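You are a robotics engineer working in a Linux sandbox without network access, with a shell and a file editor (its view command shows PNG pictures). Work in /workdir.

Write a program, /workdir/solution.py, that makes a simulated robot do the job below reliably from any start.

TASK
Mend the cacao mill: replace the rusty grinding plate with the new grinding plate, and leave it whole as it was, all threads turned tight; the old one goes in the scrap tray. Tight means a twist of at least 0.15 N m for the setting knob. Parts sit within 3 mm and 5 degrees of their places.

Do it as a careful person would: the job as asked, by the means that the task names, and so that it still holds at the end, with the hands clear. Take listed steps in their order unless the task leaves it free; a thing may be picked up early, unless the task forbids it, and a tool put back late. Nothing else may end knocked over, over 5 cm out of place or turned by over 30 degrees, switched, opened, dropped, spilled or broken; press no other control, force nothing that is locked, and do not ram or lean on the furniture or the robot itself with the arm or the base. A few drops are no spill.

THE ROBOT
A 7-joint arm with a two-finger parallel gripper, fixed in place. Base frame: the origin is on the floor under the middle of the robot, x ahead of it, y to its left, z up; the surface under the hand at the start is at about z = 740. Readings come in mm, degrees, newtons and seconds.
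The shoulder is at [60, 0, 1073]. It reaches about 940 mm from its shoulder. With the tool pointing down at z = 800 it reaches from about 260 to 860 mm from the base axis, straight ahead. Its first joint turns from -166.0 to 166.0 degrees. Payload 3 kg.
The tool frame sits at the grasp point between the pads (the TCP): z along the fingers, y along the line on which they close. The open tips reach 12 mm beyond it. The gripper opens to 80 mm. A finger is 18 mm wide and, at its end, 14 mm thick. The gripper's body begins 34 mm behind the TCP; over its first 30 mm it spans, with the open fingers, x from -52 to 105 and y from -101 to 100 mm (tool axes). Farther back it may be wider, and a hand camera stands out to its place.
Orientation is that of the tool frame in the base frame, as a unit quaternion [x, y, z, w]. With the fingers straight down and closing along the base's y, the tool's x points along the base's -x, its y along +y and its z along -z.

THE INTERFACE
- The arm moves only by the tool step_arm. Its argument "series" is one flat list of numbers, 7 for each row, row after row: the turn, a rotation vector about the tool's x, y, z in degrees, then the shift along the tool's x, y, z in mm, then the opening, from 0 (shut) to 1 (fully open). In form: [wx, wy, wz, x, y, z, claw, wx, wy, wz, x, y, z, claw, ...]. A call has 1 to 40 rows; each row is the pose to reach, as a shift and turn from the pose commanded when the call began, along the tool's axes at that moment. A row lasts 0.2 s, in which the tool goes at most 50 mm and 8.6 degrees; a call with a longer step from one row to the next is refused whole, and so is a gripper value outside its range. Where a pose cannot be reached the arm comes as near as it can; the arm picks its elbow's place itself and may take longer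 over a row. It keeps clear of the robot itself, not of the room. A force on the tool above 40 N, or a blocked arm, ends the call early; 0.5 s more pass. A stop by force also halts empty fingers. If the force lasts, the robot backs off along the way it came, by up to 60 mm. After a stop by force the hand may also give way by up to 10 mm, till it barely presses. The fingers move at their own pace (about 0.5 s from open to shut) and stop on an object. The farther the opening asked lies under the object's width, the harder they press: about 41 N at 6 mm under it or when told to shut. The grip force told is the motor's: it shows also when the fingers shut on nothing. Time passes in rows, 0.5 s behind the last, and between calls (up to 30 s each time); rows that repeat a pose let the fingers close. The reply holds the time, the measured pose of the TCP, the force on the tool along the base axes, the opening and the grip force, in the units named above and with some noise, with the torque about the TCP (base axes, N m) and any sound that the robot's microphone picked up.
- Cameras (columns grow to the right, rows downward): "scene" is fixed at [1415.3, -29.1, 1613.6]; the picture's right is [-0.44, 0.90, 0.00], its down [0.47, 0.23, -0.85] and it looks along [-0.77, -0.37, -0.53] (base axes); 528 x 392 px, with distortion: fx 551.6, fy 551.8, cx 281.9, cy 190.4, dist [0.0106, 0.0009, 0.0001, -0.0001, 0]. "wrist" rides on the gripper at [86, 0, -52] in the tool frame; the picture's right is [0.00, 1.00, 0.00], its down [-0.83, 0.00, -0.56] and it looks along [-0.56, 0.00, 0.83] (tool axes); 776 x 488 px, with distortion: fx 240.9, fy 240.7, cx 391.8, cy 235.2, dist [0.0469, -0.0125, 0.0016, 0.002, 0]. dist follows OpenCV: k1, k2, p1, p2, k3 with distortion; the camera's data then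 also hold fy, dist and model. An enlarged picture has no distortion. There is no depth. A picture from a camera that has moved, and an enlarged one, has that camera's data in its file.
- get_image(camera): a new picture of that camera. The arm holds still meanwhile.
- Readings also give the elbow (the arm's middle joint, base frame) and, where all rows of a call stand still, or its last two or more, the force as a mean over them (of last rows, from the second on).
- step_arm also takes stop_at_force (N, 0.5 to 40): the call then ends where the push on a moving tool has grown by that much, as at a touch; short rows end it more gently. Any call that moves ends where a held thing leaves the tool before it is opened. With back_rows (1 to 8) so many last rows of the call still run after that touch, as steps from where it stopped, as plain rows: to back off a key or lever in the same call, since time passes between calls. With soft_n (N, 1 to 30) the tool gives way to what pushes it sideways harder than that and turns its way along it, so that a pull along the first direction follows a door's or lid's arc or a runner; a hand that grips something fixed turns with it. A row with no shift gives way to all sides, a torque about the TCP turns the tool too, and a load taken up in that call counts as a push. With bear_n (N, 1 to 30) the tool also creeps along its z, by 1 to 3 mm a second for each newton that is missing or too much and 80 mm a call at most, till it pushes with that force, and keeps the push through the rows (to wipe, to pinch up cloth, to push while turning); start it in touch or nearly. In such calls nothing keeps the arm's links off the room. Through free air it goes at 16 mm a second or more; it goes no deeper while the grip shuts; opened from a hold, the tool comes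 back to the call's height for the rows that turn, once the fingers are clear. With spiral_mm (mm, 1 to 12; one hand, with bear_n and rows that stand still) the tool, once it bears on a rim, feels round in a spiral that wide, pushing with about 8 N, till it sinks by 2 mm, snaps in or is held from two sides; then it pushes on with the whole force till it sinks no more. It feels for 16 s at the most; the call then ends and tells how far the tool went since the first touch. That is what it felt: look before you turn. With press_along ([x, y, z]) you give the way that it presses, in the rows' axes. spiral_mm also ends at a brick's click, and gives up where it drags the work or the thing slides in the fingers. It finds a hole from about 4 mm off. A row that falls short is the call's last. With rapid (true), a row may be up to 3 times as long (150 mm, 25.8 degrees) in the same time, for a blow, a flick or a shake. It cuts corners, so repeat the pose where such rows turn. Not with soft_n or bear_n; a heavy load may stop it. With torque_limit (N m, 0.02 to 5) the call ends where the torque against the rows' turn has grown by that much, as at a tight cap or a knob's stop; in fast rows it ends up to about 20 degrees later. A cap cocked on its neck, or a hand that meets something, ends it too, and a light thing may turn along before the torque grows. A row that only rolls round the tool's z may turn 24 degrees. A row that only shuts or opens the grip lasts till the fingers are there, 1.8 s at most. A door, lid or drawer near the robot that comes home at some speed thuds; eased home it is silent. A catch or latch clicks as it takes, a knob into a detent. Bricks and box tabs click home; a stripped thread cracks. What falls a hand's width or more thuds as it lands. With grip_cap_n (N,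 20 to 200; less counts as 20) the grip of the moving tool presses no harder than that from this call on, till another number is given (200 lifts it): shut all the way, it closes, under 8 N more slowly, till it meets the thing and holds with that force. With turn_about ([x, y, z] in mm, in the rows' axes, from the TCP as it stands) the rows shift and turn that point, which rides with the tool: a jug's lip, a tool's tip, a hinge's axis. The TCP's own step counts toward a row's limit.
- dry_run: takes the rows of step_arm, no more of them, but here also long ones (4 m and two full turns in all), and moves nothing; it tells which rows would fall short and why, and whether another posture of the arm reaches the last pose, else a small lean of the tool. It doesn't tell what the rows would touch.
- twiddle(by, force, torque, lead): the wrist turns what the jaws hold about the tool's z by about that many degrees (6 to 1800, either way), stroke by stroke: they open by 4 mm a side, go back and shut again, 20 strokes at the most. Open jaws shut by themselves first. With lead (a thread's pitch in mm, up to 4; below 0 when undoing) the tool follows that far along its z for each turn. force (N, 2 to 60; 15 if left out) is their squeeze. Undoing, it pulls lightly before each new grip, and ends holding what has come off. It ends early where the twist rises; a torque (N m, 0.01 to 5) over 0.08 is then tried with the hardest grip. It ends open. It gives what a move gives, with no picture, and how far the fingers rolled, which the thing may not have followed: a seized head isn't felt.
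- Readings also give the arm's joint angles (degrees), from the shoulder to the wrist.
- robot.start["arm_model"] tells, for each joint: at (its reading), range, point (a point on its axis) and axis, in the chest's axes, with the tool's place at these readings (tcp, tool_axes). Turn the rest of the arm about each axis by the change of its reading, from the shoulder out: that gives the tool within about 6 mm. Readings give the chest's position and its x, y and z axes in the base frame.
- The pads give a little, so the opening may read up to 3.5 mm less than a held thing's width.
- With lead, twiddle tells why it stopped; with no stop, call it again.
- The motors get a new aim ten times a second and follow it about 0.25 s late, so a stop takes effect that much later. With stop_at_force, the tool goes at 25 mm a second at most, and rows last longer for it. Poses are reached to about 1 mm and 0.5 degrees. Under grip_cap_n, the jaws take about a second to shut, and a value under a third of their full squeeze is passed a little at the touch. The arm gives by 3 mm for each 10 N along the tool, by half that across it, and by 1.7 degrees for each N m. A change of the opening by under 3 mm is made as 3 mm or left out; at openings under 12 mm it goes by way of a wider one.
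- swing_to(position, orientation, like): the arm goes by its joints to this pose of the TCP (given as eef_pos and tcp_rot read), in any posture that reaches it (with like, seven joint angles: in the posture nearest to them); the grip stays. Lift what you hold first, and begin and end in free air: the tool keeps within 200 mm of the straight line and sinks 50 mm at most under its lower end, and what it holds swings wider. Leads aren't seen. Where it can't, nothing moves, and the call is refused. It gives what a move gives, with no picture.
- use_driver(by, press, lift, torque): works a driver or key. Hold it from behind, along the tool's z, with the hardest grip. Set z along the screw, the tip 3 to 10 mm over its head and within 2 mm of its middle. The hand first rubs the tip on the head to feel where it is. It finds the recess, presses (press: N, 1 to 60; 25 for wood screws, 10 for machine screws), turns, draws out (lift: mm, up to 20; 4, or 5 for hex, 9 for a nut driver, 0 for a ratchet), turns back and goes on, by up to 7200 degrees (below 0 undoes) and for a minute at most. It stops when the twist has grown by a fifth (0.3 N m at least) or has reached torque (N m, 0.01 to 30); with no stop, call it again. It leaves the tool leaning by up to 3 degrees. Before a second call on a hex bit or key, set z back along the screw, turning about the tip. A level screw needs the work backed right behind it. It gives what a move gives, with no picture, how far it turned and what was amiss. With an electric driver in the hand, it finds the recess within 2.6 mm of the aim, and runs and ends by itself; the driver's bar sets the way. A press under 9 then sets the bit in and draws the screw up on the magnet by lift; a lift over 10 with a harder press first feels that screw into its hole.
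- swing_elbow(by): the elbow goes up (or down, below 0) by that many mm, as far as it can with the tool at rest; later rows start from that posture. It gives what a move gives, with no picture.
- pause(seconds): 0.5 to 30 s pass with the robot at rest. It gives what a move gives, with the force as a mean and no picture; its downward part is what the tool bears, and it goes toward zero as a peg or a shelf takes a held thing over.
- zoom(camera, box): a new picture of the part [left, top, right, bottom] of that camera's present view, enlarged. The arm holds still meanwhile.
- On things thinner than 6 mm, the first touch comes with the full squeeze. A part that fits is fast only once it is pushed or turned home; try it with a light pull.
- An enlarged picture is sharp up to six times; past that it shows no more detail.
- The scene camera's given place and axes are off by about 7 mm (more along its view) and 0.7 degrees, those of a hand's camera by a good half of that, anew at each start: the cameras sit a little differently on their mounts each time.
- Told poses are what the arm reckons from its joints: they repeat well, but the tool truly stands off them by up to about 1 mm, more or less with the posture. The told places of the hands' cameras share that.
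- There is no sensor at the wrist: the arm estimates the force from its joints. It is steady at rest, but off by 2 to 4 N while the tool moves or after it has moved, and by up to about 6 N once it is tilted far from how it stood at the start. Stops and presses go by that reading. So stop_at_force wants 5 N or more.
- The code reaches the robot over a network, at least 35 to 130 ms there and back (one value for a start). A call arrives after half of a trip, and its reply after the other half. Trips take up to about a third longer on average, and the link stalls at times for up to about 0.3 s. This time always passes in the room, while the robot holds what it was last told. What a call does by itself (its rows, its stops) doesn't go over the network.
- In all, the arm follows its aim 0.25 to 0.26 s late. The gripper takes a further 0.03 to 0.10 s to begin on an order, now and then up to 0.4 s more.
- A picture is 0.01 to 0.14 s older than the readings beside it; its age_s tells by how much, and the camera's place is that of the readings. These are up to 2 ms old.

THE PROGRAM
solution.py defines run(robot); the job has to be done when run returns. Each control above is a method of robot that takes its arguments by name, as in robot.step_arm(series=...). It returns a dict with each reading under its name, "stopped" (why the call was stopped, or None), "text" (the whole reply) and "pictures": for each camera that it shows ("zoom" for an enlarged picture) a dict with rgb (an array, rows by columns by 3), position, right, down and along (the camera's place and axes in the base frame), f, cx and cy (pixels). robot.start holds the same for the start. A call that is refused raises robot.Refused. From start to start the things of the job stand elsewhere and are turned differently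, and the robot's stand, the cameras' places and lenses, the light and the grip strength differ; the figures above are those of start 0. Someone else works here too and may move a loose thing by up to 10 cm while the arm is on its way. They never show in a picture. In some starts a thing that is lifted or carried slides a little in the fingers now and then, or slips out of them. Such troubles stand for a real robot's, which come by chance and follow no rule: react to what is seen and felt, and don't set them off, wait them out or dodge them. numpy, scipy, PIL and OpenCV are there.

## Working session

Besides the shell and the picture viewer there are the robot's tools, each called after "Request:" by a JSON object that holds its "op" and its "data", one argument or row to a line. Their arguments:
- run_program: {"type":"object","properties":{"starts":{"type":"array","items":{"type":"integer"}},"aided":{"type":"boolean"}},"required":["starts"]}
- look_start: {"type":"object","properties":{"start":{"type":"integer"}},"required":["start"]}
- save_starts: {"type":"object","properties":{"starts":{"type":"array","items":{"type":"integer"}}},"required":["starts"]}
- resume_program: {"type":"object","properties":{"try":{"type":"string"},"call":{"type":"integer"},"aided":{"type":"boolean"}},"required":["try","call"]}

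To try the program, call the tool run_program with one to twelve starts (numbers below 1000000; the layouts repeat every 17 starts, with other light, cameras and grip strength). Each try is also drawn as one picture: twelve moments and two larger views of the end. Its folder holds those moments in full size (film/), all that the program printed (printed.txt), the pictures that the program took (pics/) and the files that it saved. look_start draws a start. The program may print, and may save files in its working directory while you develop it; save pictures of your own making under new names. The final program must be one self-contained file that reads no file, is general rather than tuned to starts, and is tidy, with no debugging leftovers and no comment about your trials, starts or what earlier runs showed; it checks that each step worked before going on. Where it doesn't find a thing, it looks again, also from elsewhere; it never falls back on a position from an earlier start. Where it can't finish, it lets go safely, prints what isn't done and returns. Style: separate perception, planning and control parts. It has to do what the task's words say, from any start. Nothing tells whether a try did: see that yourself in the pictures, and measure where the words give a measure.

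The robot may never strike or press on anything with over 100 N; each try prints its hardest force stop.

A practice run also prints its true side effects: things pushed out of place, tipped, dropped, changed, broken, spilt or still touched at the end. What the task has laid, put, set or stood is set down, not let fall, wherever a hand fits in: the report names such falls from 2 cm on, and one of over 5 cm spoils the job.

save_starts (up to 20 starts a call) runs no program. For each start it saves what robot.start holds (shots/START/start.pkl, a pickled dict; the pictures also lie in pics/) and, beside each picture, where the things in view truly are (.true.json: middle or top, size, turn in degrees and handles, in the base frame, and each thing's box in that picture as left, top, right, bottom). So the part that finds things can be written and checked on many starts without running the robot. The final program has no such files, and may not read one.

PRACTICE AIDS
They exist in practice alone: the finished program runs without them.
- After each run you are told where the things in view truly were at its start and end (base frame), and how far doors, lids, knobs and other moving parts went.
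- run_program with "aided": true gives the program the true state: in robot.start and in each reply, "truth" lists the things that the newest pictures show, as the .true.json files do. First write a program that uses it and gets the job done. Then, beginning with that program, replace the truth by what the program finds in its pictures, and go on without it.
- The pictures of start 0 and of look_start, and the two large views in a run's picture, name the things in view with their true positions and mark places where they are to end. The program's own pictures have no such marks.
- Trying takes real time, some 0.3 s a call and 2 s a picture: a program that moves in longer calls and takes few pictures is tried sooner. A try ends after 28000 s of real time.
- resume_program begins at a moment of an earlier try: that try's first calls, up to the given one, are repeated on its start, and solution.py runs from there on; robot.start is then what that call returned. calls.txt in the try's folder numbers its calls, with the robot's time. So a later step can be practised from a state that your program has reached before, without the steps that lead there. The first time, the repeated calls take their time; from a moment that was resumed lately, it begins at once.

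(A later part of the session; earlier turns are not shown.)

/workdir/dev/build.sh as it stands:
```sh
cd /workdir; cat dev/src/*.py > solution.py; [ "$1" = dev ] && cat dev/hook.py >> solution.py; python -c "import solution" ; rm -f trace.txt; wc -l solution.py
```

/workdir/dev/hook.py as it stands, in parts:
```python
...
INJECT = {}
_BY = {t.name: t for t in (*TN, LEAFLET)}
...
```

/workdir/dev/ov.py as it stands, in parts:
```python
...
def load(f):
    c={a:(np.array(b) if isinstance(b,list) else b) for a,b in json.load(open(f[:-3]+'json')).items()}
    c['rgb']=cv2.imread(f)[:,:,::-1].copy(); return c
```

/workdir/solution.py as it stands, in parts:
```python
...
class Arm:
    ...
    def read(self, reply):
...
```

```bash
cd /workdir; cat dev/inject.py | head -70; cat dev/hook.py | head -70; sh dev/build.sh dev
```

```text
"""dev build with a logged state and test drops:  inject.py "dict(run=..., entry=..., steps=(a,b), lost=..., drops=[(name, skip, radius)])" """
import sys,os,pickle,glob,base64,numpy as np
os.system('sh /workdir/dev/build.sh dev'); c=eval(sys.argv[1])
if 'run' in c:
    d=glob.glob(f"/workdir/runs/{c['run']}*")[0]; L=pickle.load(open(d+'/log.pkl','rb')); e=L[c['entry']]
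    st=pickle.load(open(f"/workdir/shots/{d.split('start')[-1]}/start.pkl",'rb')); w=dict(st['pictures']['wrist']); w.pop('rgb'); st['pictures']={'wrist':w}; st.pop('truth',0)
    f=next(x for x in L if x['board'] is not None and x['held'] is None and 'new plate' in x['where'])['where']
    yaw=lambda R:np.degrees(np.arctan2(R[1,0],R[0,0]))
    c.update(entry={k:v for k,v in e.items() if k not in('pic','truth')},start=st,crank_turn=yaw(f['crank'][1])-yaw(f["mill's stand"][1])+0.7)
open('/workdir/solution.py','a').write("import base64\nINJECT.update(pickle.loads(base64.b64decode(%r)))\n"%base64.b64encode(pickle.dumps(c)))


# ---- development hook: logs only ----
import pickle, time, traceback, sys
np.set_printoptions(suppress=True, precision=1, linewidth=200)
TN = {KNOB: 'setting knob', CRANK: 'mill crank', RUNNER: 'mill runner', OLD_PLATE: 'rusty grinding plate', NEW_PLATE: 'grinding plate', TRAY: 'scrap tray', STAND: 'cacao mill stand'}
TN[HOPPER] = 'copper hopper'
TC = {HOPPER: (0, 0, 36), KNOB: (0, 0, 12), CRANK: (39.5, 0, 23), RUNNER: (0, 0, 37.5), OLD_PLATE: (0, 0, 8), NEW_PLATE: (0, 0, 8), TRAY: (0, 0, 10), STAND: (0, 0, 78)}
_T = {}; _t = [0]; _LOG = []; _sup = [0]; _job = []; _F = open('trace.txt', 'w')
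def _p(*a): print('%6.1f' % _t[0], *a, file=_F, flush=True)
def _err(th, P):
    t = _T.get(TN.get(th))
    if P is None: return 'NONE' + (' true %s yaw %s tilt %s' % (t['centre'], t['yaw'], t['tilt']) if t else '')
    if not t: return '%s yaw %.0f tilt %.0f' % (P.p, P.yaw, P.tilt)
    return 'err %s yaw %.1f tilt %.0f/%.0f' % (P @ TC[th] - t['centre'], wrap(P.yaw - t['yaw'], th.symmetry or 1e-9), P.tilt, t['tilt'])
def _wrap(cls, name, after=None, before=None):
    f = getattr(cls, name)
    def g(s, *a, **k):
        if before: before(s, *a, **k)
        r = f(s, *a, **k)
        if after: after(s, r, *a, **k)
        return r
    setattr(cls, name, g)
def _read(s, rep):
    _t[0] = rep['t']
    for t in rep.get('truth', []): _T[t['name']] = t
    extra = [l for l in rep.get('text', '').split('\n') if any(w in l for w in ('sound', 'heard', 'leant', 'blocked', 'thud', 'crack'))]
    if (rep['stopped'] and 'as much as was asked' not in rep['stopped'] and 'it sank' not in rep['stopped'] and 'come off' not in rep['stopped'] and 'torque asked' not in rep['stopped']) or extra: _p('   !!', rep['stopped'], extra, rep['eef_pos'], rep['ft_force'], rep['joint angles'])
_wrap(Arm, 'read', before=_read)
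def _view(s, r, picture, **k):
    pic = dict(picture); pic['rgb'] = cv2.imencode('.png', pic['rgb'][:, :, ::-1])[1]
    _LOG.append(dict(tag='t%.0f' % _t[0], pic=pic, truth=dict(_T), p=s.arm.pose.p, R=s.arm.pose.R, opening=s.arm.opening, mount=(s.mount.p, s.mount.R), cast=s.cast,
                     where={t.name: (P.p, P.R) for t, P in s.bench.where.items()}, held=s.arm.held and (s.arm.held.name, s.arm.hold.p, s.arm.hold.R), board=s.bench.board, level=s.bench.level))
_wrap(Eyes, 'view', _view)
_wrap(Fit, '__init__', lambda s, r, *a, **k: _sup.append(s.support))
def _s(): m = max(_sup); _sup[:] = [0]; return 'sup %.2f #%d' % (m, len(_LOG) - 1)
_wrap(Eyes, 'measure', lambda s, r, th, *a, **k: _p('  measure', th.name, _err(th, r), _s()), lambda *a, **k: _s())
_wrap(Eyes, 'measure_fallen', lambda s, r, th, *a, **k: _p('  fallen', k, th.name, _err(th, r), _s()), lambda *a, **k: _s())
_wrap(Eyes, 'held_part', lambda s, r: _p('  held', s.arm.held.name, _err(s.arm.held, r and s.arm.pose @ r), r and ('slid', r @ (0, 0, 15) - s.arm.hold @ (0, 0, 15), round(r.angle_to(s.arm.hold), 1)), _s()), lambda *a, **k: _s())
_wrap(Eyes, 'is_bare', lambda s, r, *a: r or _p('  NOT BARE', _s()))
_wrap(Arm, 'twiddle', lambda s, r, **k: _p('  twiddle', k['by'], r, s.pose.p, s.force, s.joints.round()))
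_wrap(Arm, 'spiral', lambda s, r, *a: _p('  spiral', s.pose.p, s.stopped))
_wrap(Arm, 'shut', lambda s, r: _p('  shut', s.opening, s.force))
_wrap(Arm, 'feel', lambda s, r, g, *a: _p('  feel', r, s.pose.p - g.p, s.force))
_wrap(Job, 'travel', lambda s, r, g: _p('  at', s.arm.pose.p, s.arm.pose.hand_angles.round(), 'q', s.arm.joints.round(), 'gap %d' % s.planner.arm_gaps(s.arm.joints[None])[0]))
_wrap(Job, 'calibrate', lambda s, r: _p('calibrated', s.eyes.mount.p, Rotation.from_matrix(s.eyes.mount.R).as_rotvec(degrees=True), _err(STAND, s.bench.where[STAND]), s.bench.level, _sup[-1]))
_wrap(Job, 'note_mill', lambda s, r, v, m: _p('mill', m.p, round(m.yaw), 'crank', round(s.bench.crank_turn), 'leaflet', LEAFLET in s.bench.where and (s.bench.where[LEAFLET].p, round(s.bench.where[LEAFLET].yaw)), np.array(v.cast) * 100))
for _n in ('find', 'fetch', 'insert', 'park', 'back_off'): _wrap(Job, _n, before=lambda s, *a, _n=_n, **k: _p(_n.upper(), getattr(a[0], 'name', '') if a else ''))
_wrap(Trouble, '__init__', lambda s, r, *a: _p('TROUBLE', a))
INJECT = {}
_BY = {t.name: t for t in (*TN, LEAFLET)}
_follow = Arm.follow
def _dropping(s, poses, **o):
    """lets the held part fall on the way, as a test of the recovery"""
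    drops = INJECT.get('drops', []); caller = sys._getframe(1).f_code.co_name; poses = list(poses)
    if drops and s.held and s.held.name == drops[0][0] and caller == 'travel':
        name, skip, radius = drops[0]; axis = _job[0].bench.where[STAND].p
        d = [apart((P @ s.hold).p, axis) for P in poses]
        hit = [k for k in range(len(d)) if (d[k] >= radius if d[0] < d[-1] else d[k] <= radius)]
        if skip: drops[0] = (name, skip - 1, radius)
        elif hit:
            drops.pop(0); part, hold = s.held, s.hold; k = hit[0]
            if k: _follow(s, poses[:k])
            goal = poses[k]
            if k and abs(d[k] - d[k - 1]) > 1: goal = poses[k - 1].toward(poses[k], (radius - d[k - 1]) / (d[k] - d[k - 1]))
            _follow(s, [goal] * 2); s.held = None; s.aim_opening = part.opening; _follow(s, [goal] * 5)
            _p('DROPPED', name, (s.pose @ hold).p - axis); s.aim_opening = 0; _follow(s, [s.aim] * 3)
            raise Slipped(part, s.pose @ hold)
    return _follow(s, poses, **o)
Arm.follow = _dropping
2442 solution.py
```

Request:
{"op": "run_program", "data": {
  "starts": [687]
}}

```text
start 687: the program ran to its end; ended at 861 s after 392 calls; force stops 0; side effects: none; picture: runs/098_start687/film.png
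truly, at the start (base frame, mm): grinding plate middle [737.0, 449.0, 760.0], turned -161.0 degrees; mill runner middle [503.0, 581.0, 851.0], turned -45.0 degrees; copper hopper middle [503.0, 581.0, 850.0], turned -45.0 degrees; mill crank middle [532.0, 553.0, 898.0], turned -45.0 degrees; setting knob middle [503.0, 581.0, 905.0], turned -45.0 degrees; rusty grinding plate middle [503.0, 581.0, 806.0], turned -45.0 degrees; scrap top [673.0, 355.0, 756.0], turned -45.0 degrees
truly, at the end (base frame, mm): grinding plate middle [503.0, 582.0, 806.0], turned -45.0 degrees; mill runner middle [503.0, 582.0, 851.0], turned -44.0 degrees; copper hopper middle [503.0, 582.0, 850.0], turned -44.0 degrees; mill crank middle [530.0, 554.0, 899.0], turned -46.0 degrees; setting knob middle [503.0, 581.0, 904.0], turned -136.0 degrees; rusty grinding plate middle [661.0, 367.0, 764.0], turned -50.0 degrees; scrap top [673.0, 355.0, 756.0], turned -45.0 degrees; cacao mill stand middle [503.0, 581.0, 830.0], turned -45.0 degrees; cacao mill work board middle [475.0, 553.0, 746.0], turned -45.0 degrees
Done: find the mill, the tray and the new plate
Done: unscrew the setting knob
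Done: take off the crank
Done: take off the runner and hopper
Done: put the rusty plate in the scrap tray
Setback: the new plate slipped out of the fingers
Done: fit the new plate
Done: fit the runner and hopper
Done: fit the crank
Done: screw the setting knob tight
Done: see that the rusty plate is still in the tray
```

```bash
cd /workdir; sed -n 70,120p dev/hook.py; ls shots | tr '\n' ' '; python - <<'E'
import pickle
L=pickle.load(open('runs/098_start687/log.pkl','rb'))
for i,e in list(enumerate(L))[-40:]: print(i,e['tag'],e['held'] and e['held'][0],{k:v[0].round().tolist() for k,v in e['where'].items() if k in('setting knob','crank')})
E
```

```text
Arm.follow = _dropping
_init = Job.__init__
def _restore(s, robot):
    now = robot.start; e = INJECT.get('entry')
    if e: robot.start = dict(INJECT['start']); robot.start['pictures'] = {'wrist': dict(INJECT['start']['pictures']['wrist'], rgb=np.zeros((488, 776, 3), np.uint8))}
    _init(s, robot); _job.append(s)
    if e:
        if 'eef_pos' not in now: now = robot.pause(seconds=0.5)
        s.arm.read(now); s.arm.aim = s.arm.pose; s.arm.aim_opening = 0 if e['held'] else s.arm.opening
        b = s.bench; b.where = {_BY[n]: Pose(*P) for n, P in e['where'].items()}; b.board, b.level, b.crank_turn = e['board'], e['level'], INJECT['crank_turn']
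        s.eyes.mount, s.eyes.cast = Pose(*e['mount']), e['cast']
        if e['held']: s.arm.held, s.arm.hold = _BY[e['held'][0]], Pose(*e['held'][1:])
        s.lost = _BY.get(INJECT.get('lost')); s.steps = [s.steps[k] for k in INJECT['steps']]
def _only(s, robot):
    _restore(s, robot)
    if 'only' in INJECT: s.steps = [s.steps[k] for k in INJECT['only']]
Job.__init__ = _only
_run = run; _REC = []
def _pack(r): return {**r, 'pictures': {c: dict(p, rgb=cv2.imencode('.png', p['rgb'])[1]) for c, p in (r.get('pictures') or {}).items()}}
def run(robot):
    class R:
        Refused = robot.Refused; start = robot.start
        def __getattr__(s, n):
            def f(**k):
                r = getattr(robot, n)(**k); _REC.append((n, k, _pack(r)))
                for t in r.get('truth', []): _T[t['name']] = t
                return r
            return f
    try: _run(R())
    except Exception: traceback.print_exc(file=sys.stdout)
    _p('END', time.process_time()); pickle.dump(_LOG, open('log.pkl', 'wb')); pickle.dump((_pack(robot.start), _REC), open('rec.pkl', 'wb'))
def _collect(s):
    """drops the held part at a random spot beside the spindle and takes pictures of it"""
    import os
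    r = np.random.default_rng(int.from_bytes(os.urandom(4), 'little')); arm = s.arm; part = arm.held
    rad = r.uniform(*INJECT['collect']); arm.line(arm.aim.shifted(rad * heading(r.uniform(0, 360))), 20); arm.jaws(part.opening); s.robot.pause(seconds=2)
    arm.line(arm.aim.raised(60), 20); s.eyes.wide(); s.eyes.scene(); used = []
    for k in range(3):
        c = np.array(_T[TN[part]]['centre'], float); c[2] = min(c[2], 790)
        used += s.planner.viewpoints(np.r_[c[:2], 752], 260, 1, arm.pose, used); s.travel(used[-1]); s.eyes.wide()
        c = np.array(_T[TN[part]]['centre'], float); s.eyes.close(part, Pose(np.r_[c[:2], 752]), 25, True)
    print('radius', round(rad), [(n, (np.array(_T[n]['centre']) - s.bench.where[STAND].p).round(), _T[n]['tilt']) for n in [TN[part]] + [TN[HOPPER]] * (part is RUNNER)])
_mend = Job.mend
Job.mend = lambda s: _collect(s) if 'collect' in INJECT else _mend(s)
_wrap(Arm, 'raise_elbow', lambda s, r: _p('  ELBOW up', s.pose.p, s.joints.round(), s.stopped, 'gap %d' % _job[0].planner.arm_gaps(s.joints[None])[0]), lambda s: _p('  ELBOW from', s.pose.p, s.joints.round(), 'gap %d' % _job[0].planner.arm_gaps(s.joints[None])[0]))
0 1 10 11 110 115 12 13 14 15 16 1708 1712 1725 1729 1742 1746 1759 1763 1776 1780 1793 1797 1810 1814 1827 1831 1844 1848 1861 1865 1878 1882 1895 1899 1912 1916 1929 1933 1950 1967 1984 2 2001 2018 2035 2052 2069 2086 2103 2120 213 2137 218 3 300 301 302 303 304 305 306 307 308 309 310 311 312 313 314 315 316 320 321 322 323 324 325 326 327 328 329 330 331 332 333 334 335 336 337 338 339 340 341 342 343 344 345 346 347 348 349 350 351 352 353 354 355 356 357 358 359 4 5 6 624 7 8 9 54 t483 new plate {'setting knob': [363.0, 663.0, 753.0], 'crank': [263.0, 623.0, 751.0]}
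55 t483 new plate {'setting knob': [363.0, 663.0, 753.0], 'crank': [263.0, 623.0, 751.0]}
56 t492 None {'setting knob': [363.0, 663.0, 753.0], 'crank': [263.0, 623.0, 751.0]}
57 t496 None {'setting knob': [363.0, 663.0, 753.0], 'crank': [263.0, 623.0, 751.0]}
58 t506 None {'setting knob': [363.0, 663.0, 753.0], 'crank': [263.0, 623.0, 751.0]}
59 t513 new plate {'setting knob': [363.0, 663.0, 753.0], 'crank': [263.0, 623.0, 751.0]}
60 t518 new plate {'setting knob': [363.0, 663.0, 753.0], 'crank': [263.0, 623.0, 751.0]}
61 t518 new plate {'setting knob': [363.0, 663.0, 753.0], 'crank': [263.0, 623.0, 751.0]}
62 t537 None {'setting knob': [363.0, 663.0, 753.0], 'crank': [263.0, 623.0, 751.0]}
63 t541 None {'setting knob': [363.0, 663.0, 753.0], 'crank': [263.0, 623.0, 751.0]}
64 t541 None {'setting knob': [363.0, 663.0, 753.0], 'crank': [263.0, 623.0, 751.0]}
65 t545 None {'setting knob': [363.0, 663.0, 753.0], 'crank': [263.0, 623.0, 751.0]}
66 t552 None {'setting knob': [363.0, 663.0, 753.0], 'crank': [263.0, 623.0, 751.0]}
67 t559 runner {'setting knob': [363.0, 663.0, 753.0], 'crank': [263.0, 623.0, 751.0]}
68 t564 runner {'setting knob': [363.0, 663.0, 753.0], 'crank': [263.0, 623.0, 751.0]}
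69 t564 runner {'setting knob': [363.0, 663.0, 753.0], 'crank': [263.0, 623.0, 751.0]}
70 t579 None {'setting knob': [363.0, 663.0, 753.0], 'crank': [263.0, 623.0, 751.0]}
71 t579 None {'setting knob': [363.0, 663.0, 753.0], 'crank': [263.0, 623.0, 751.0]}
72 t579 None {'setting knob': [363.0, 663.0, 753.0], 'crank': [263.0, 623.0, 751.0]}
73 t585 None {'setting knob': [363.0, 663.0, 753.0], 'crank': [263.0, 623.0, 751.0]}
74 t595 None {'setting knob': [363.0, 663.0, 753.0], 'crank': [263.0, 623.0, 751.0]}
75 t604 crank {'setting knob': [363.0, 663.0, 753.0]}
76 t608 crank {'setting knob': [363.0, 663.0, 753.0]}
77 t608 crank {'setting knob': [363.0, 663.0, 753.0]}
78 t622 None {'setting knob': [363.0, 663.0, 753.0], 'crank': [502.0, 582.0, 877.0]}
79 t628 None {'setting knob': [363.0, 663.0, 753.0], 'crank': [503.0, 582.0, 878.0]}
80 t633 None {'setting knob': [363.0, 662.0, 753.0], 'crank': [503.0, 582.0, 878.0]}
81 t638 setting knob {'crank': [503.0, 582.0, 878.0]}
82 t642 setting knob {'crank': [503.0, 582.0, 878.0]}
83 t642 setting knob {'crank': [504.0, 583.0, 878.0]}
84 t657 None {'crank': [504.0, 583.0, 878.0], 'setting knob': [503.0, 582.0, 900.0]}
85 t684 None {'crank': [504.0, 583.0, 878.0], 'setting knob': [504.0, 582.0, 900.0]}
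86 t715 None {'crank': [504.0, 583.0, 878.0], 'setting knob': [504.0, 582.0, 899.0]}
87 t742 None {'crank': [504.0, 583.0, 878.0], 'setting knob': [504.0, 582.0, 898.0]}
88 t773 None {'crank': [504.0, 583.0, 878.0], 'setting knob': [504.0, 582.0, 897.0]}
89 t804 None {'crank': [504.0, 583.0, 878.0], 'setting knob': [504.0, 582.0, 895.0]}
90 t831 None {'crank': [504.0, 583.0, 878.0], 'setting knob': [504.0, 582.0, 894.0]}
91 t856 None {'crank': [504.0, 583.0, 878.0], 'setting knob': [504.0, 582.0, 893.0]}
92 t859 None {'crank': [504.0, 583.0, 878.0], 'setting knob': [502.0, 582.0, 893.0]}
93 t859 None {'crank': [504.0, 583.0, 878.0], 'setting knob': [502.0, 582.0, 893.0]}
```

Request:
{"op": "save_starts", "data": {
  "starts": [687]
}}

```text
shots/687: start.pkl, pics/000_scene.true.json, pics/000_wrist.true.json
```

```bash
cd /workdir; python - <<'E'
s=open('dev/hook.py').read()
s=s.replace("s.lost = _BY.get(INJECT.get('lost')); s.steps","s.lost = _BY.get(INJECT.get('lost')); s.lost and b.fallen.add(s.lost); s.steps")
open('dev/hook.py','w').write(s)
E
python dev/inject.py "dict(run='098_start687',entry=79,steps=(8,9),lost='setting knob')"; tail -c 200 solution.py | cut -c1-100
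```

```text
2442 solution.py
Al0b29sX2F4ZXOUXZQoXZQoR7/wAAAAAAAARz8qNuLrHEMtRz9VTJhfBvaUZV2UKEc/Kjbi6xxDLUc/8AAAAAAAAEe/Gjbi6xxDL
```

Request:
{"op": "resume_program", "data": {
  "try": "097_start687",
  "call": 358
}}

```text
start 687: the program ran to its end; ended at 1066 s after 163 calls; force stops 0; side effects: none; picture: runs/100_start687/film.png
truly, at the start (base frame, mm): grinding plate middle [737.0, 449.0, 760.0], turned -161.0 degrees; mill runner middle [503.0, 581.0, 851.0], turned -45.0 degrees; copper hopper middle [503.0, 581.0, 850.0], turned -45.0 degrees; mill crank middle [532.0, 553.0, 898.0], turned -45.0 degrees; setting knob middle [503.0, 581.0, 905.0], turned -45.0 degrees; rusty grinding plate middle [503.0, 581.0, 806.0], turned -45.0 degrees; scrap top [673.0, 355.0, 756.0], turned -45.0 degrees
truly, at the end (base frame, mm): grinding plate middle [504.0, 582.0, 806.0], turned 135.0 degrees; mill runner middle [504.0, 582.0, 851.0], turned -43.0 degrees; copper hopper middle [504.0, 583.0, 850.0], turned -43.0 degrees; mill crank middle [532.0, 555.0, 899.0], turned -45.0 degrees; setting knob middle [503.0, 582.0, 904.0], turned 68.0 degrees; rusty grinding plate middle [662.0, 368.0, 764.0], turned -50.0 degrees; scrap top [673.0, 355.0, 756.0], turned -45.0 degrees; cacao mill stand middle [503.0, 582.0, 830.0], turned -45.0 degrees; cacao mill work board middle [475.0, 553.0, 746.0], turned -45.0 degrees
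Setback: the setting knob slipped out of the fingers
Done: screw the setting knob tight
Done: see that the rusty plate is still in the tray
```

```bash
cd /workdir; cut -c1-190 runs/100_start687/trace.txt | head -70
```

```text
 714.6 FIND setting knob
 714.6   measure setting knob NONE sup 0.33 #1
 714.6   measure setting knob NONE sup 0.15 #2
 714.6   measure setting knob NONE sup 0.19 #3
 714.6   measure setting knob NONE sup 0.05 #4
 714.6   fallen {'any_way': True} setting knob [477.9 708.3 765.7] yaw -89 tilt 90 sup 0.69 #5
 714.6 FETCH setting knob
 731.3   at [474.9 697.3 816.1] [165. -30.  -0.] q [ 60.  71.  11.  46. -46.  64. -81.] gap 102
 731.3   fallen {} setting knob [478.1 707.4 765.6] yaw -89 tilt 89 sup 0.63 #6
 736.5   feel True [-0.1  0.2  1.5] [-0.6 -1.2  3.1]
 742.7   shut 23.9 [-2.7 -0.8  5.7]
 745.0   held setting knob NONE None sup 0.23 #7
 745.0 PARK 
 747.4    !! stopped in row 3: the held thing left the tool; the commanded pose is now the measured one [] [432.4, 696.4, 815.1] [-0.9, -0.8, -0.8] [63.2, 64.6, 8.9, 58.1, -48.8, 62.1, -72.8
 747.4 TROUBLE ('the setting knob slipped out of the fingers',)
 747.4 BACK_OFF 
 750.3 FIND setting knob
 750.3   measure setting knob NONE sup 0.24 #9
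 750.3   measure setting knob NONE sup 0.23 #10
 750.3   measure setting knob NONE sup 0.11 #11
 750.3   measure setting knob NONE sup 0.05 #12
 750.3   fallen {'any_way': True} setting knob [451.5 713.2 765.7] yaw -95 tilt 90 sup 0.60 #13
 750.3 FETCH setting knob
 766.5   at [447.3 691.9 811.4] [80. 10.  0.] q [ 51.  61.  14.  66. -12.  46. -15.] gap 54
 766.5   fallen {} setting knob [451.8 713.4 765.7] yaw -68 tilt 90 sup 0.68 #14
 770.6   feel True [ 0.4 -0.  -0.3] [ 0.1 -1.1  0.1]
 774.0   shut 26.2 [ 0.4 -1.  -0.2]
 776.2   held setting knob [451.1 712.2 811.7] yaw -60 tilt 90 ('slid', array([ 1.3,  0. , -1.3]), 0.0) sup 0.65 #15
 776.2 PARK 
 783.5   at [313.4 699.  820. ] [169. -45.   0.] q [ 75.  57.   6.  72. -58.  66. -58.] gap 117
 783.5   held setting knob [302.2 701.  803.9] yaw -11 tilt 35 ('slid', array([-0.2, -0. ,  0.2]), 0.0) sup 0.60 #17
 790.5   feel False [ 0.2 -0.  17. ] [-0.9 -1.2  0.3]
 793.6 FIND setting knob
 793.6   measure setting knob NONE sup 0.49 #19
 793.6   measure setting knob NONE sup 0.07 #20
 793.6   measure setting knob NONE sup 0.05 #21
 793.6   measure setting knob NONE sup 0.01 #22
 793.6   fallen {'any_way': True} setting knob [296.  702.5 752.6] yaw -150 tilt 4 sup 0.56 #23
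 811.5   at [297.1 703.1 818.4] [15. -4.  0.] q [68. 54.  5. 72. -1. 56. 56.] gap 135
 811.5   fallen {} setting knob [297.8 703.8 751.9] yaw -150 tilt 0 sup 0.63 #24
 815.5   feel True [ 0.1  0.1 -0. ] [ 0.2 -1.3 -0.2]
 819.0   shut 28.1 [-0.2 -0.9 -0.2]
 821.1   held setting knob [297.3 704.  797.8] yaw -150 tilt 0 ('slid', array([ 0.4,  0. , -0.4]), 0.0) sup 0.71 #25
 821.1 PARK 
 823.4   at [302.5 701.8 817. ] [15. -3.  0.] q [67. 54.  4. 73. -1. 55. 56.] gap 147
 823.4   held setting knob [302.1 701.7 796.4] yaw -150 tilt 0 ('slid', array([-0.,  0.,  0.]), 0.0) sup 0.71 #27
 828.4   feel False [-0.1  0.7 16.9] [-0.1 -1.  -0.9]
 831.5   measure setting knob [301.7 703.8 752.5] yaw -150 tilt 0 sup 0.63 #28
 833.4   at [301.6 702.9 818.7] [15.  0.  0.] q [69. 53.  3. 75. -3. 52. 58.] gap 135
 833.4   measure setting knob [301.4 703.7 752.7] yaw -150 tilt 0 sup 0.62 #29
 837.4   feel True [ 0.3 -0.1  0.2] [ 0.2 -0.2 -1.2]
 838.4   measure setting knob [301.5 704.  752.7] yaw -150 tilt 0 sup 0.66 #30
 845.4   shut 28.1 [ 0.2 -1.1 -2.1]
 847.5   held setting knob [301.2 704.1 797.7] yaw -150 tilt 0 ('slid', array([ 0.1,  0. , -0.5]), 0.0) sup 0.72 #31
 847.5 INSERT setting knob
 851.2   at [502.3 581.4 958.6] [30.  0. -0.] q [50. 39.  4. 78. -3. 63. 24.] gap 145
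 851.2   measure mill's stand [502.8 582.4 751.8] yaw 45 tilt 0 sup 0.70 #32
 851.2   held setting knob [502.4 581.2 938.3] yaw -135 tilt 0 ('slid', array([ 0.,  0., -0.]), 0.0) sup 0.74 #33
 858.6   feel False [ 0.  -1.1  5.4] [ 0.6 -6.1  0.6]
 866.0   measure setting knob [504.  581.8 901.1] yaw -135 tilt 0 sup 0.72 #34
 891.0   twiddle 360  [503.2 581.2 920.8] [ 0.4 -1.1 -1.8] [51. 41.  3. 80. -2. 58. 51.]
 897.0   measure setting knob [503.9 582.1 900.2] yaw -135 tilt 0 sup 0.72 #35
 921.7   twiddle 360  [503.7 581.5 919.9] [-0.6 -0.  -1.1] [50. 42.  4. 80. -3. 59. 52.]
 927.7   measure setting knob [504.  582.1 898.9] yaw -135 tilt 0 sup 0.71 #36
 950.5   twiddle 360  [503.2 581.6 919.3] [-0.4 -2.5 -2.3] [49. 42.  5. 79. -4. 59. 52.]
 956.0   measure setting knob [504.1 581.9 897.7] yaw -135 tilt 0 sup 0.71 #37
 978.9   twiddle 360  [503.  581.5 917.1] [-0.6 -1.2 -2.5] [49. 42.  5. 80. -4. 59. 52.]
 984.8   measure setting knob [504.  582.1 896.3] yaw -135 tilt 0 sup 0.72 #38
1007.6   twiddle 360  [503.1 581.7 916. ] [ 0.3 -0.7 -1.6] [49. 42.  6. 79. -4. 59. 52.]
1013.4   measure setting knob [504.  582.  895.2] yaw -135 tilt 0 sup 0.70 #39
```

View /workdir/runs/100_start687/film.png

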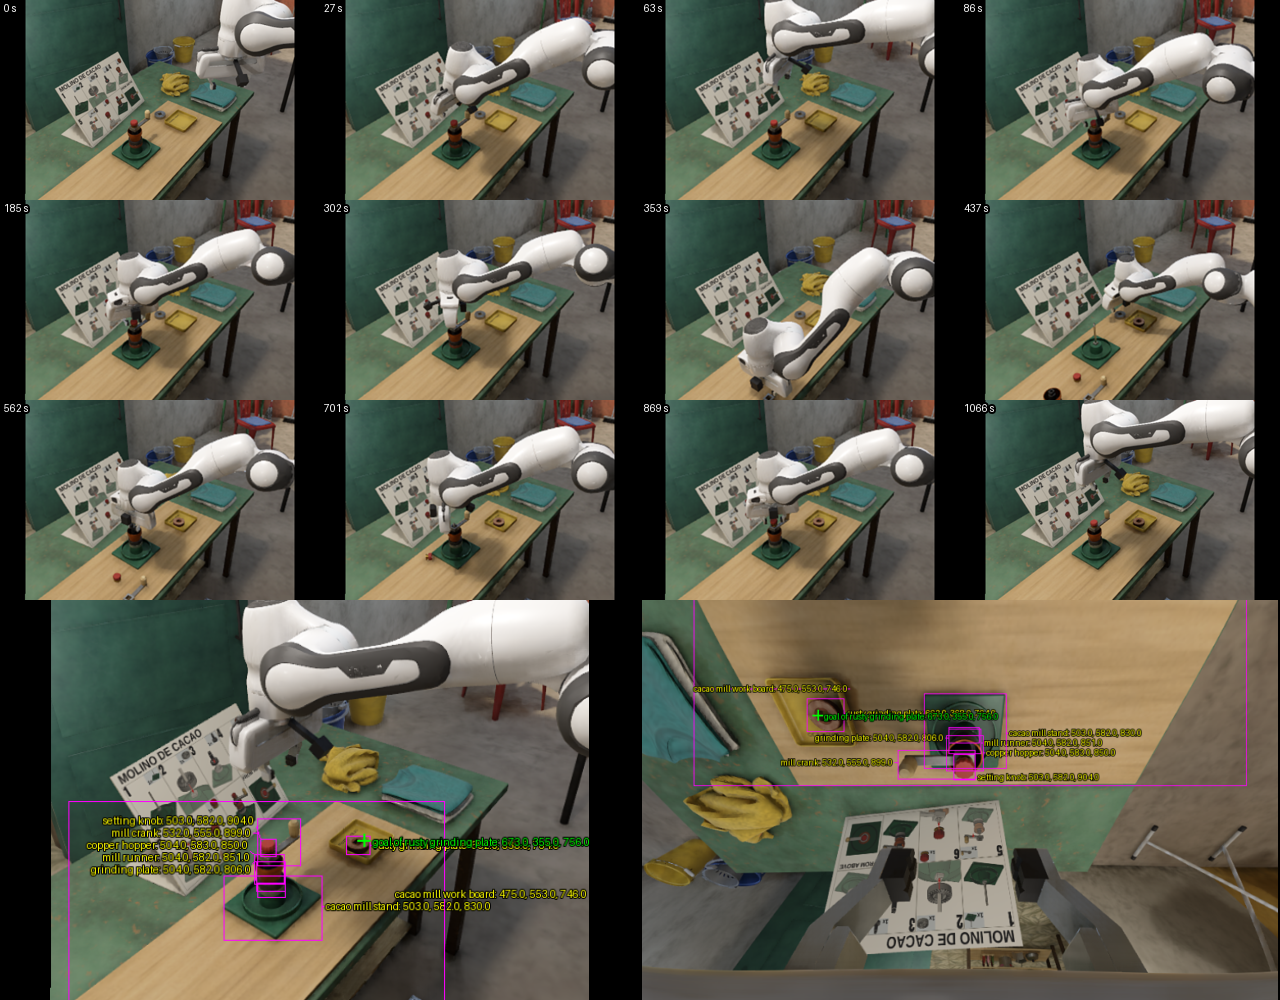

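```bash
cd /workdir; sh dev/build.sh; awk 'length>100' solution.py | wc -l; md5sum solution.py; grep -n -i -E "trial|start [0-9]|debug|todo|earlier run|open\(|pickle" solution.py; python -m pyflakes solution.py 2>&1 | head; rm -rf dev/src_101; cp -r dev/src dev/src_101; cp solution.py /tmp/solution_101.py; diff /tmp/solution_097.py solution.py
```

```text
2328 solution.py
0
ae0e4b1e901ee1aadf4b4e1c69a6383e  solution.py
python3.13: No module named pyflakes
1282a1283
>         self.dead_ends = []     # the goals to which no route was found
1296a1298,1299
>         for goal in self.dead_ends:
>             cost += [8 * pose.is_near(goal, 100, 25) for pose in poses]
1379a1383,1388
>         aims = [(at @ Pose.hand(point, yaw, lean), lean, cost) for point, yaws, cost in places
>                 for lean in range(-180, 180, 5) for yaw in yaws]
>         if part is KNOB and at.tilt > UPRIGHT:      # at need, the closing fingers turn it into line
>             aims += [(Pose.hand(at @ part.middle, yaw, lean), lean,
>                       40 + abs(wrap(yaw - azimuth(at.R[:, 2]), 90)) / 8)
>                      for lean in range(-60, 61, 10) for yaw in ANY_YAW]
1388,1399c1397,1407
<         for (point, yaws, cost), lean in itertools.product(places, range(-180, 180, 5)):
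<             for hand in (at @ Pose.hand(point, yaw, lean) for yaw in yaws):
<                 yaw, slant, roll = hand.hand_angles
<                 if abs(slant) >= 62 or abs(roll) >= 15:
<                     continue
<                 for short in (0, 6):
<                     grip = Pose.hand(hand @ (0, 0, -short), yaw, slant)
<                     tips = grip @ [(-9, 0, 12), (9, 0, 12)]
<                     grip = grip.raised(max(0, floor + 1.5 - tips[:, 2].min()))
<                     if body_bottom(grip) > floor + 5:
<                         hands.append(grip)
<                         costs.append(cost + short + leaning(lean) + abs(roll) / 3)
---
>         for hand, lean, cost in aims:
>             yaw, slant, roll = hand.hand_angles
>             if abs(slant) >= 62 or abs(roll) >= 15:
>                 continue
>             for short in (0, 6):
>                 grip = Pose.hand(hand @ (0, 0, -short), yaw, slant)
>                 tips = grip @ [(-9, 0, 12), (9, 0, 12)]
>                 grip = grip.raised(max(0, floor + 1.5 - tips[:, 2].min()))
>                 if body_bottom(grip) > floor + 5:
>                     hands.append(grip)
>                     costs.append(cost + short + leaning(lean) + abs(roll) / 3)
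1403a1412,1417
>     @staticmethod
>     def in_line(at, grip):
>         """The pose that the closing fingers give the knob, if it lies askew between them."""
>         middle, skew = at @ KNOB.middle, wrap(azimuth(at.R[:, 2]) - grip.hand_angles[0], 180)
>         return Pose.level(middle, -skew) @ at.shifted(-middle)
> 
1565a1580
>         self.dead_ends.append(goal)
2085c2100
<                     self.park(avoid=laid if part is NEW_PLATE else ())
---
>                     self.park(avoid=laid if part is NEW_PLATE else laid[1:])
2132a2148,2149
>         if part is KNOB and at.tilt > UPRIGHT:
>             at = self.planner.in_line(at, arm.aim)
```

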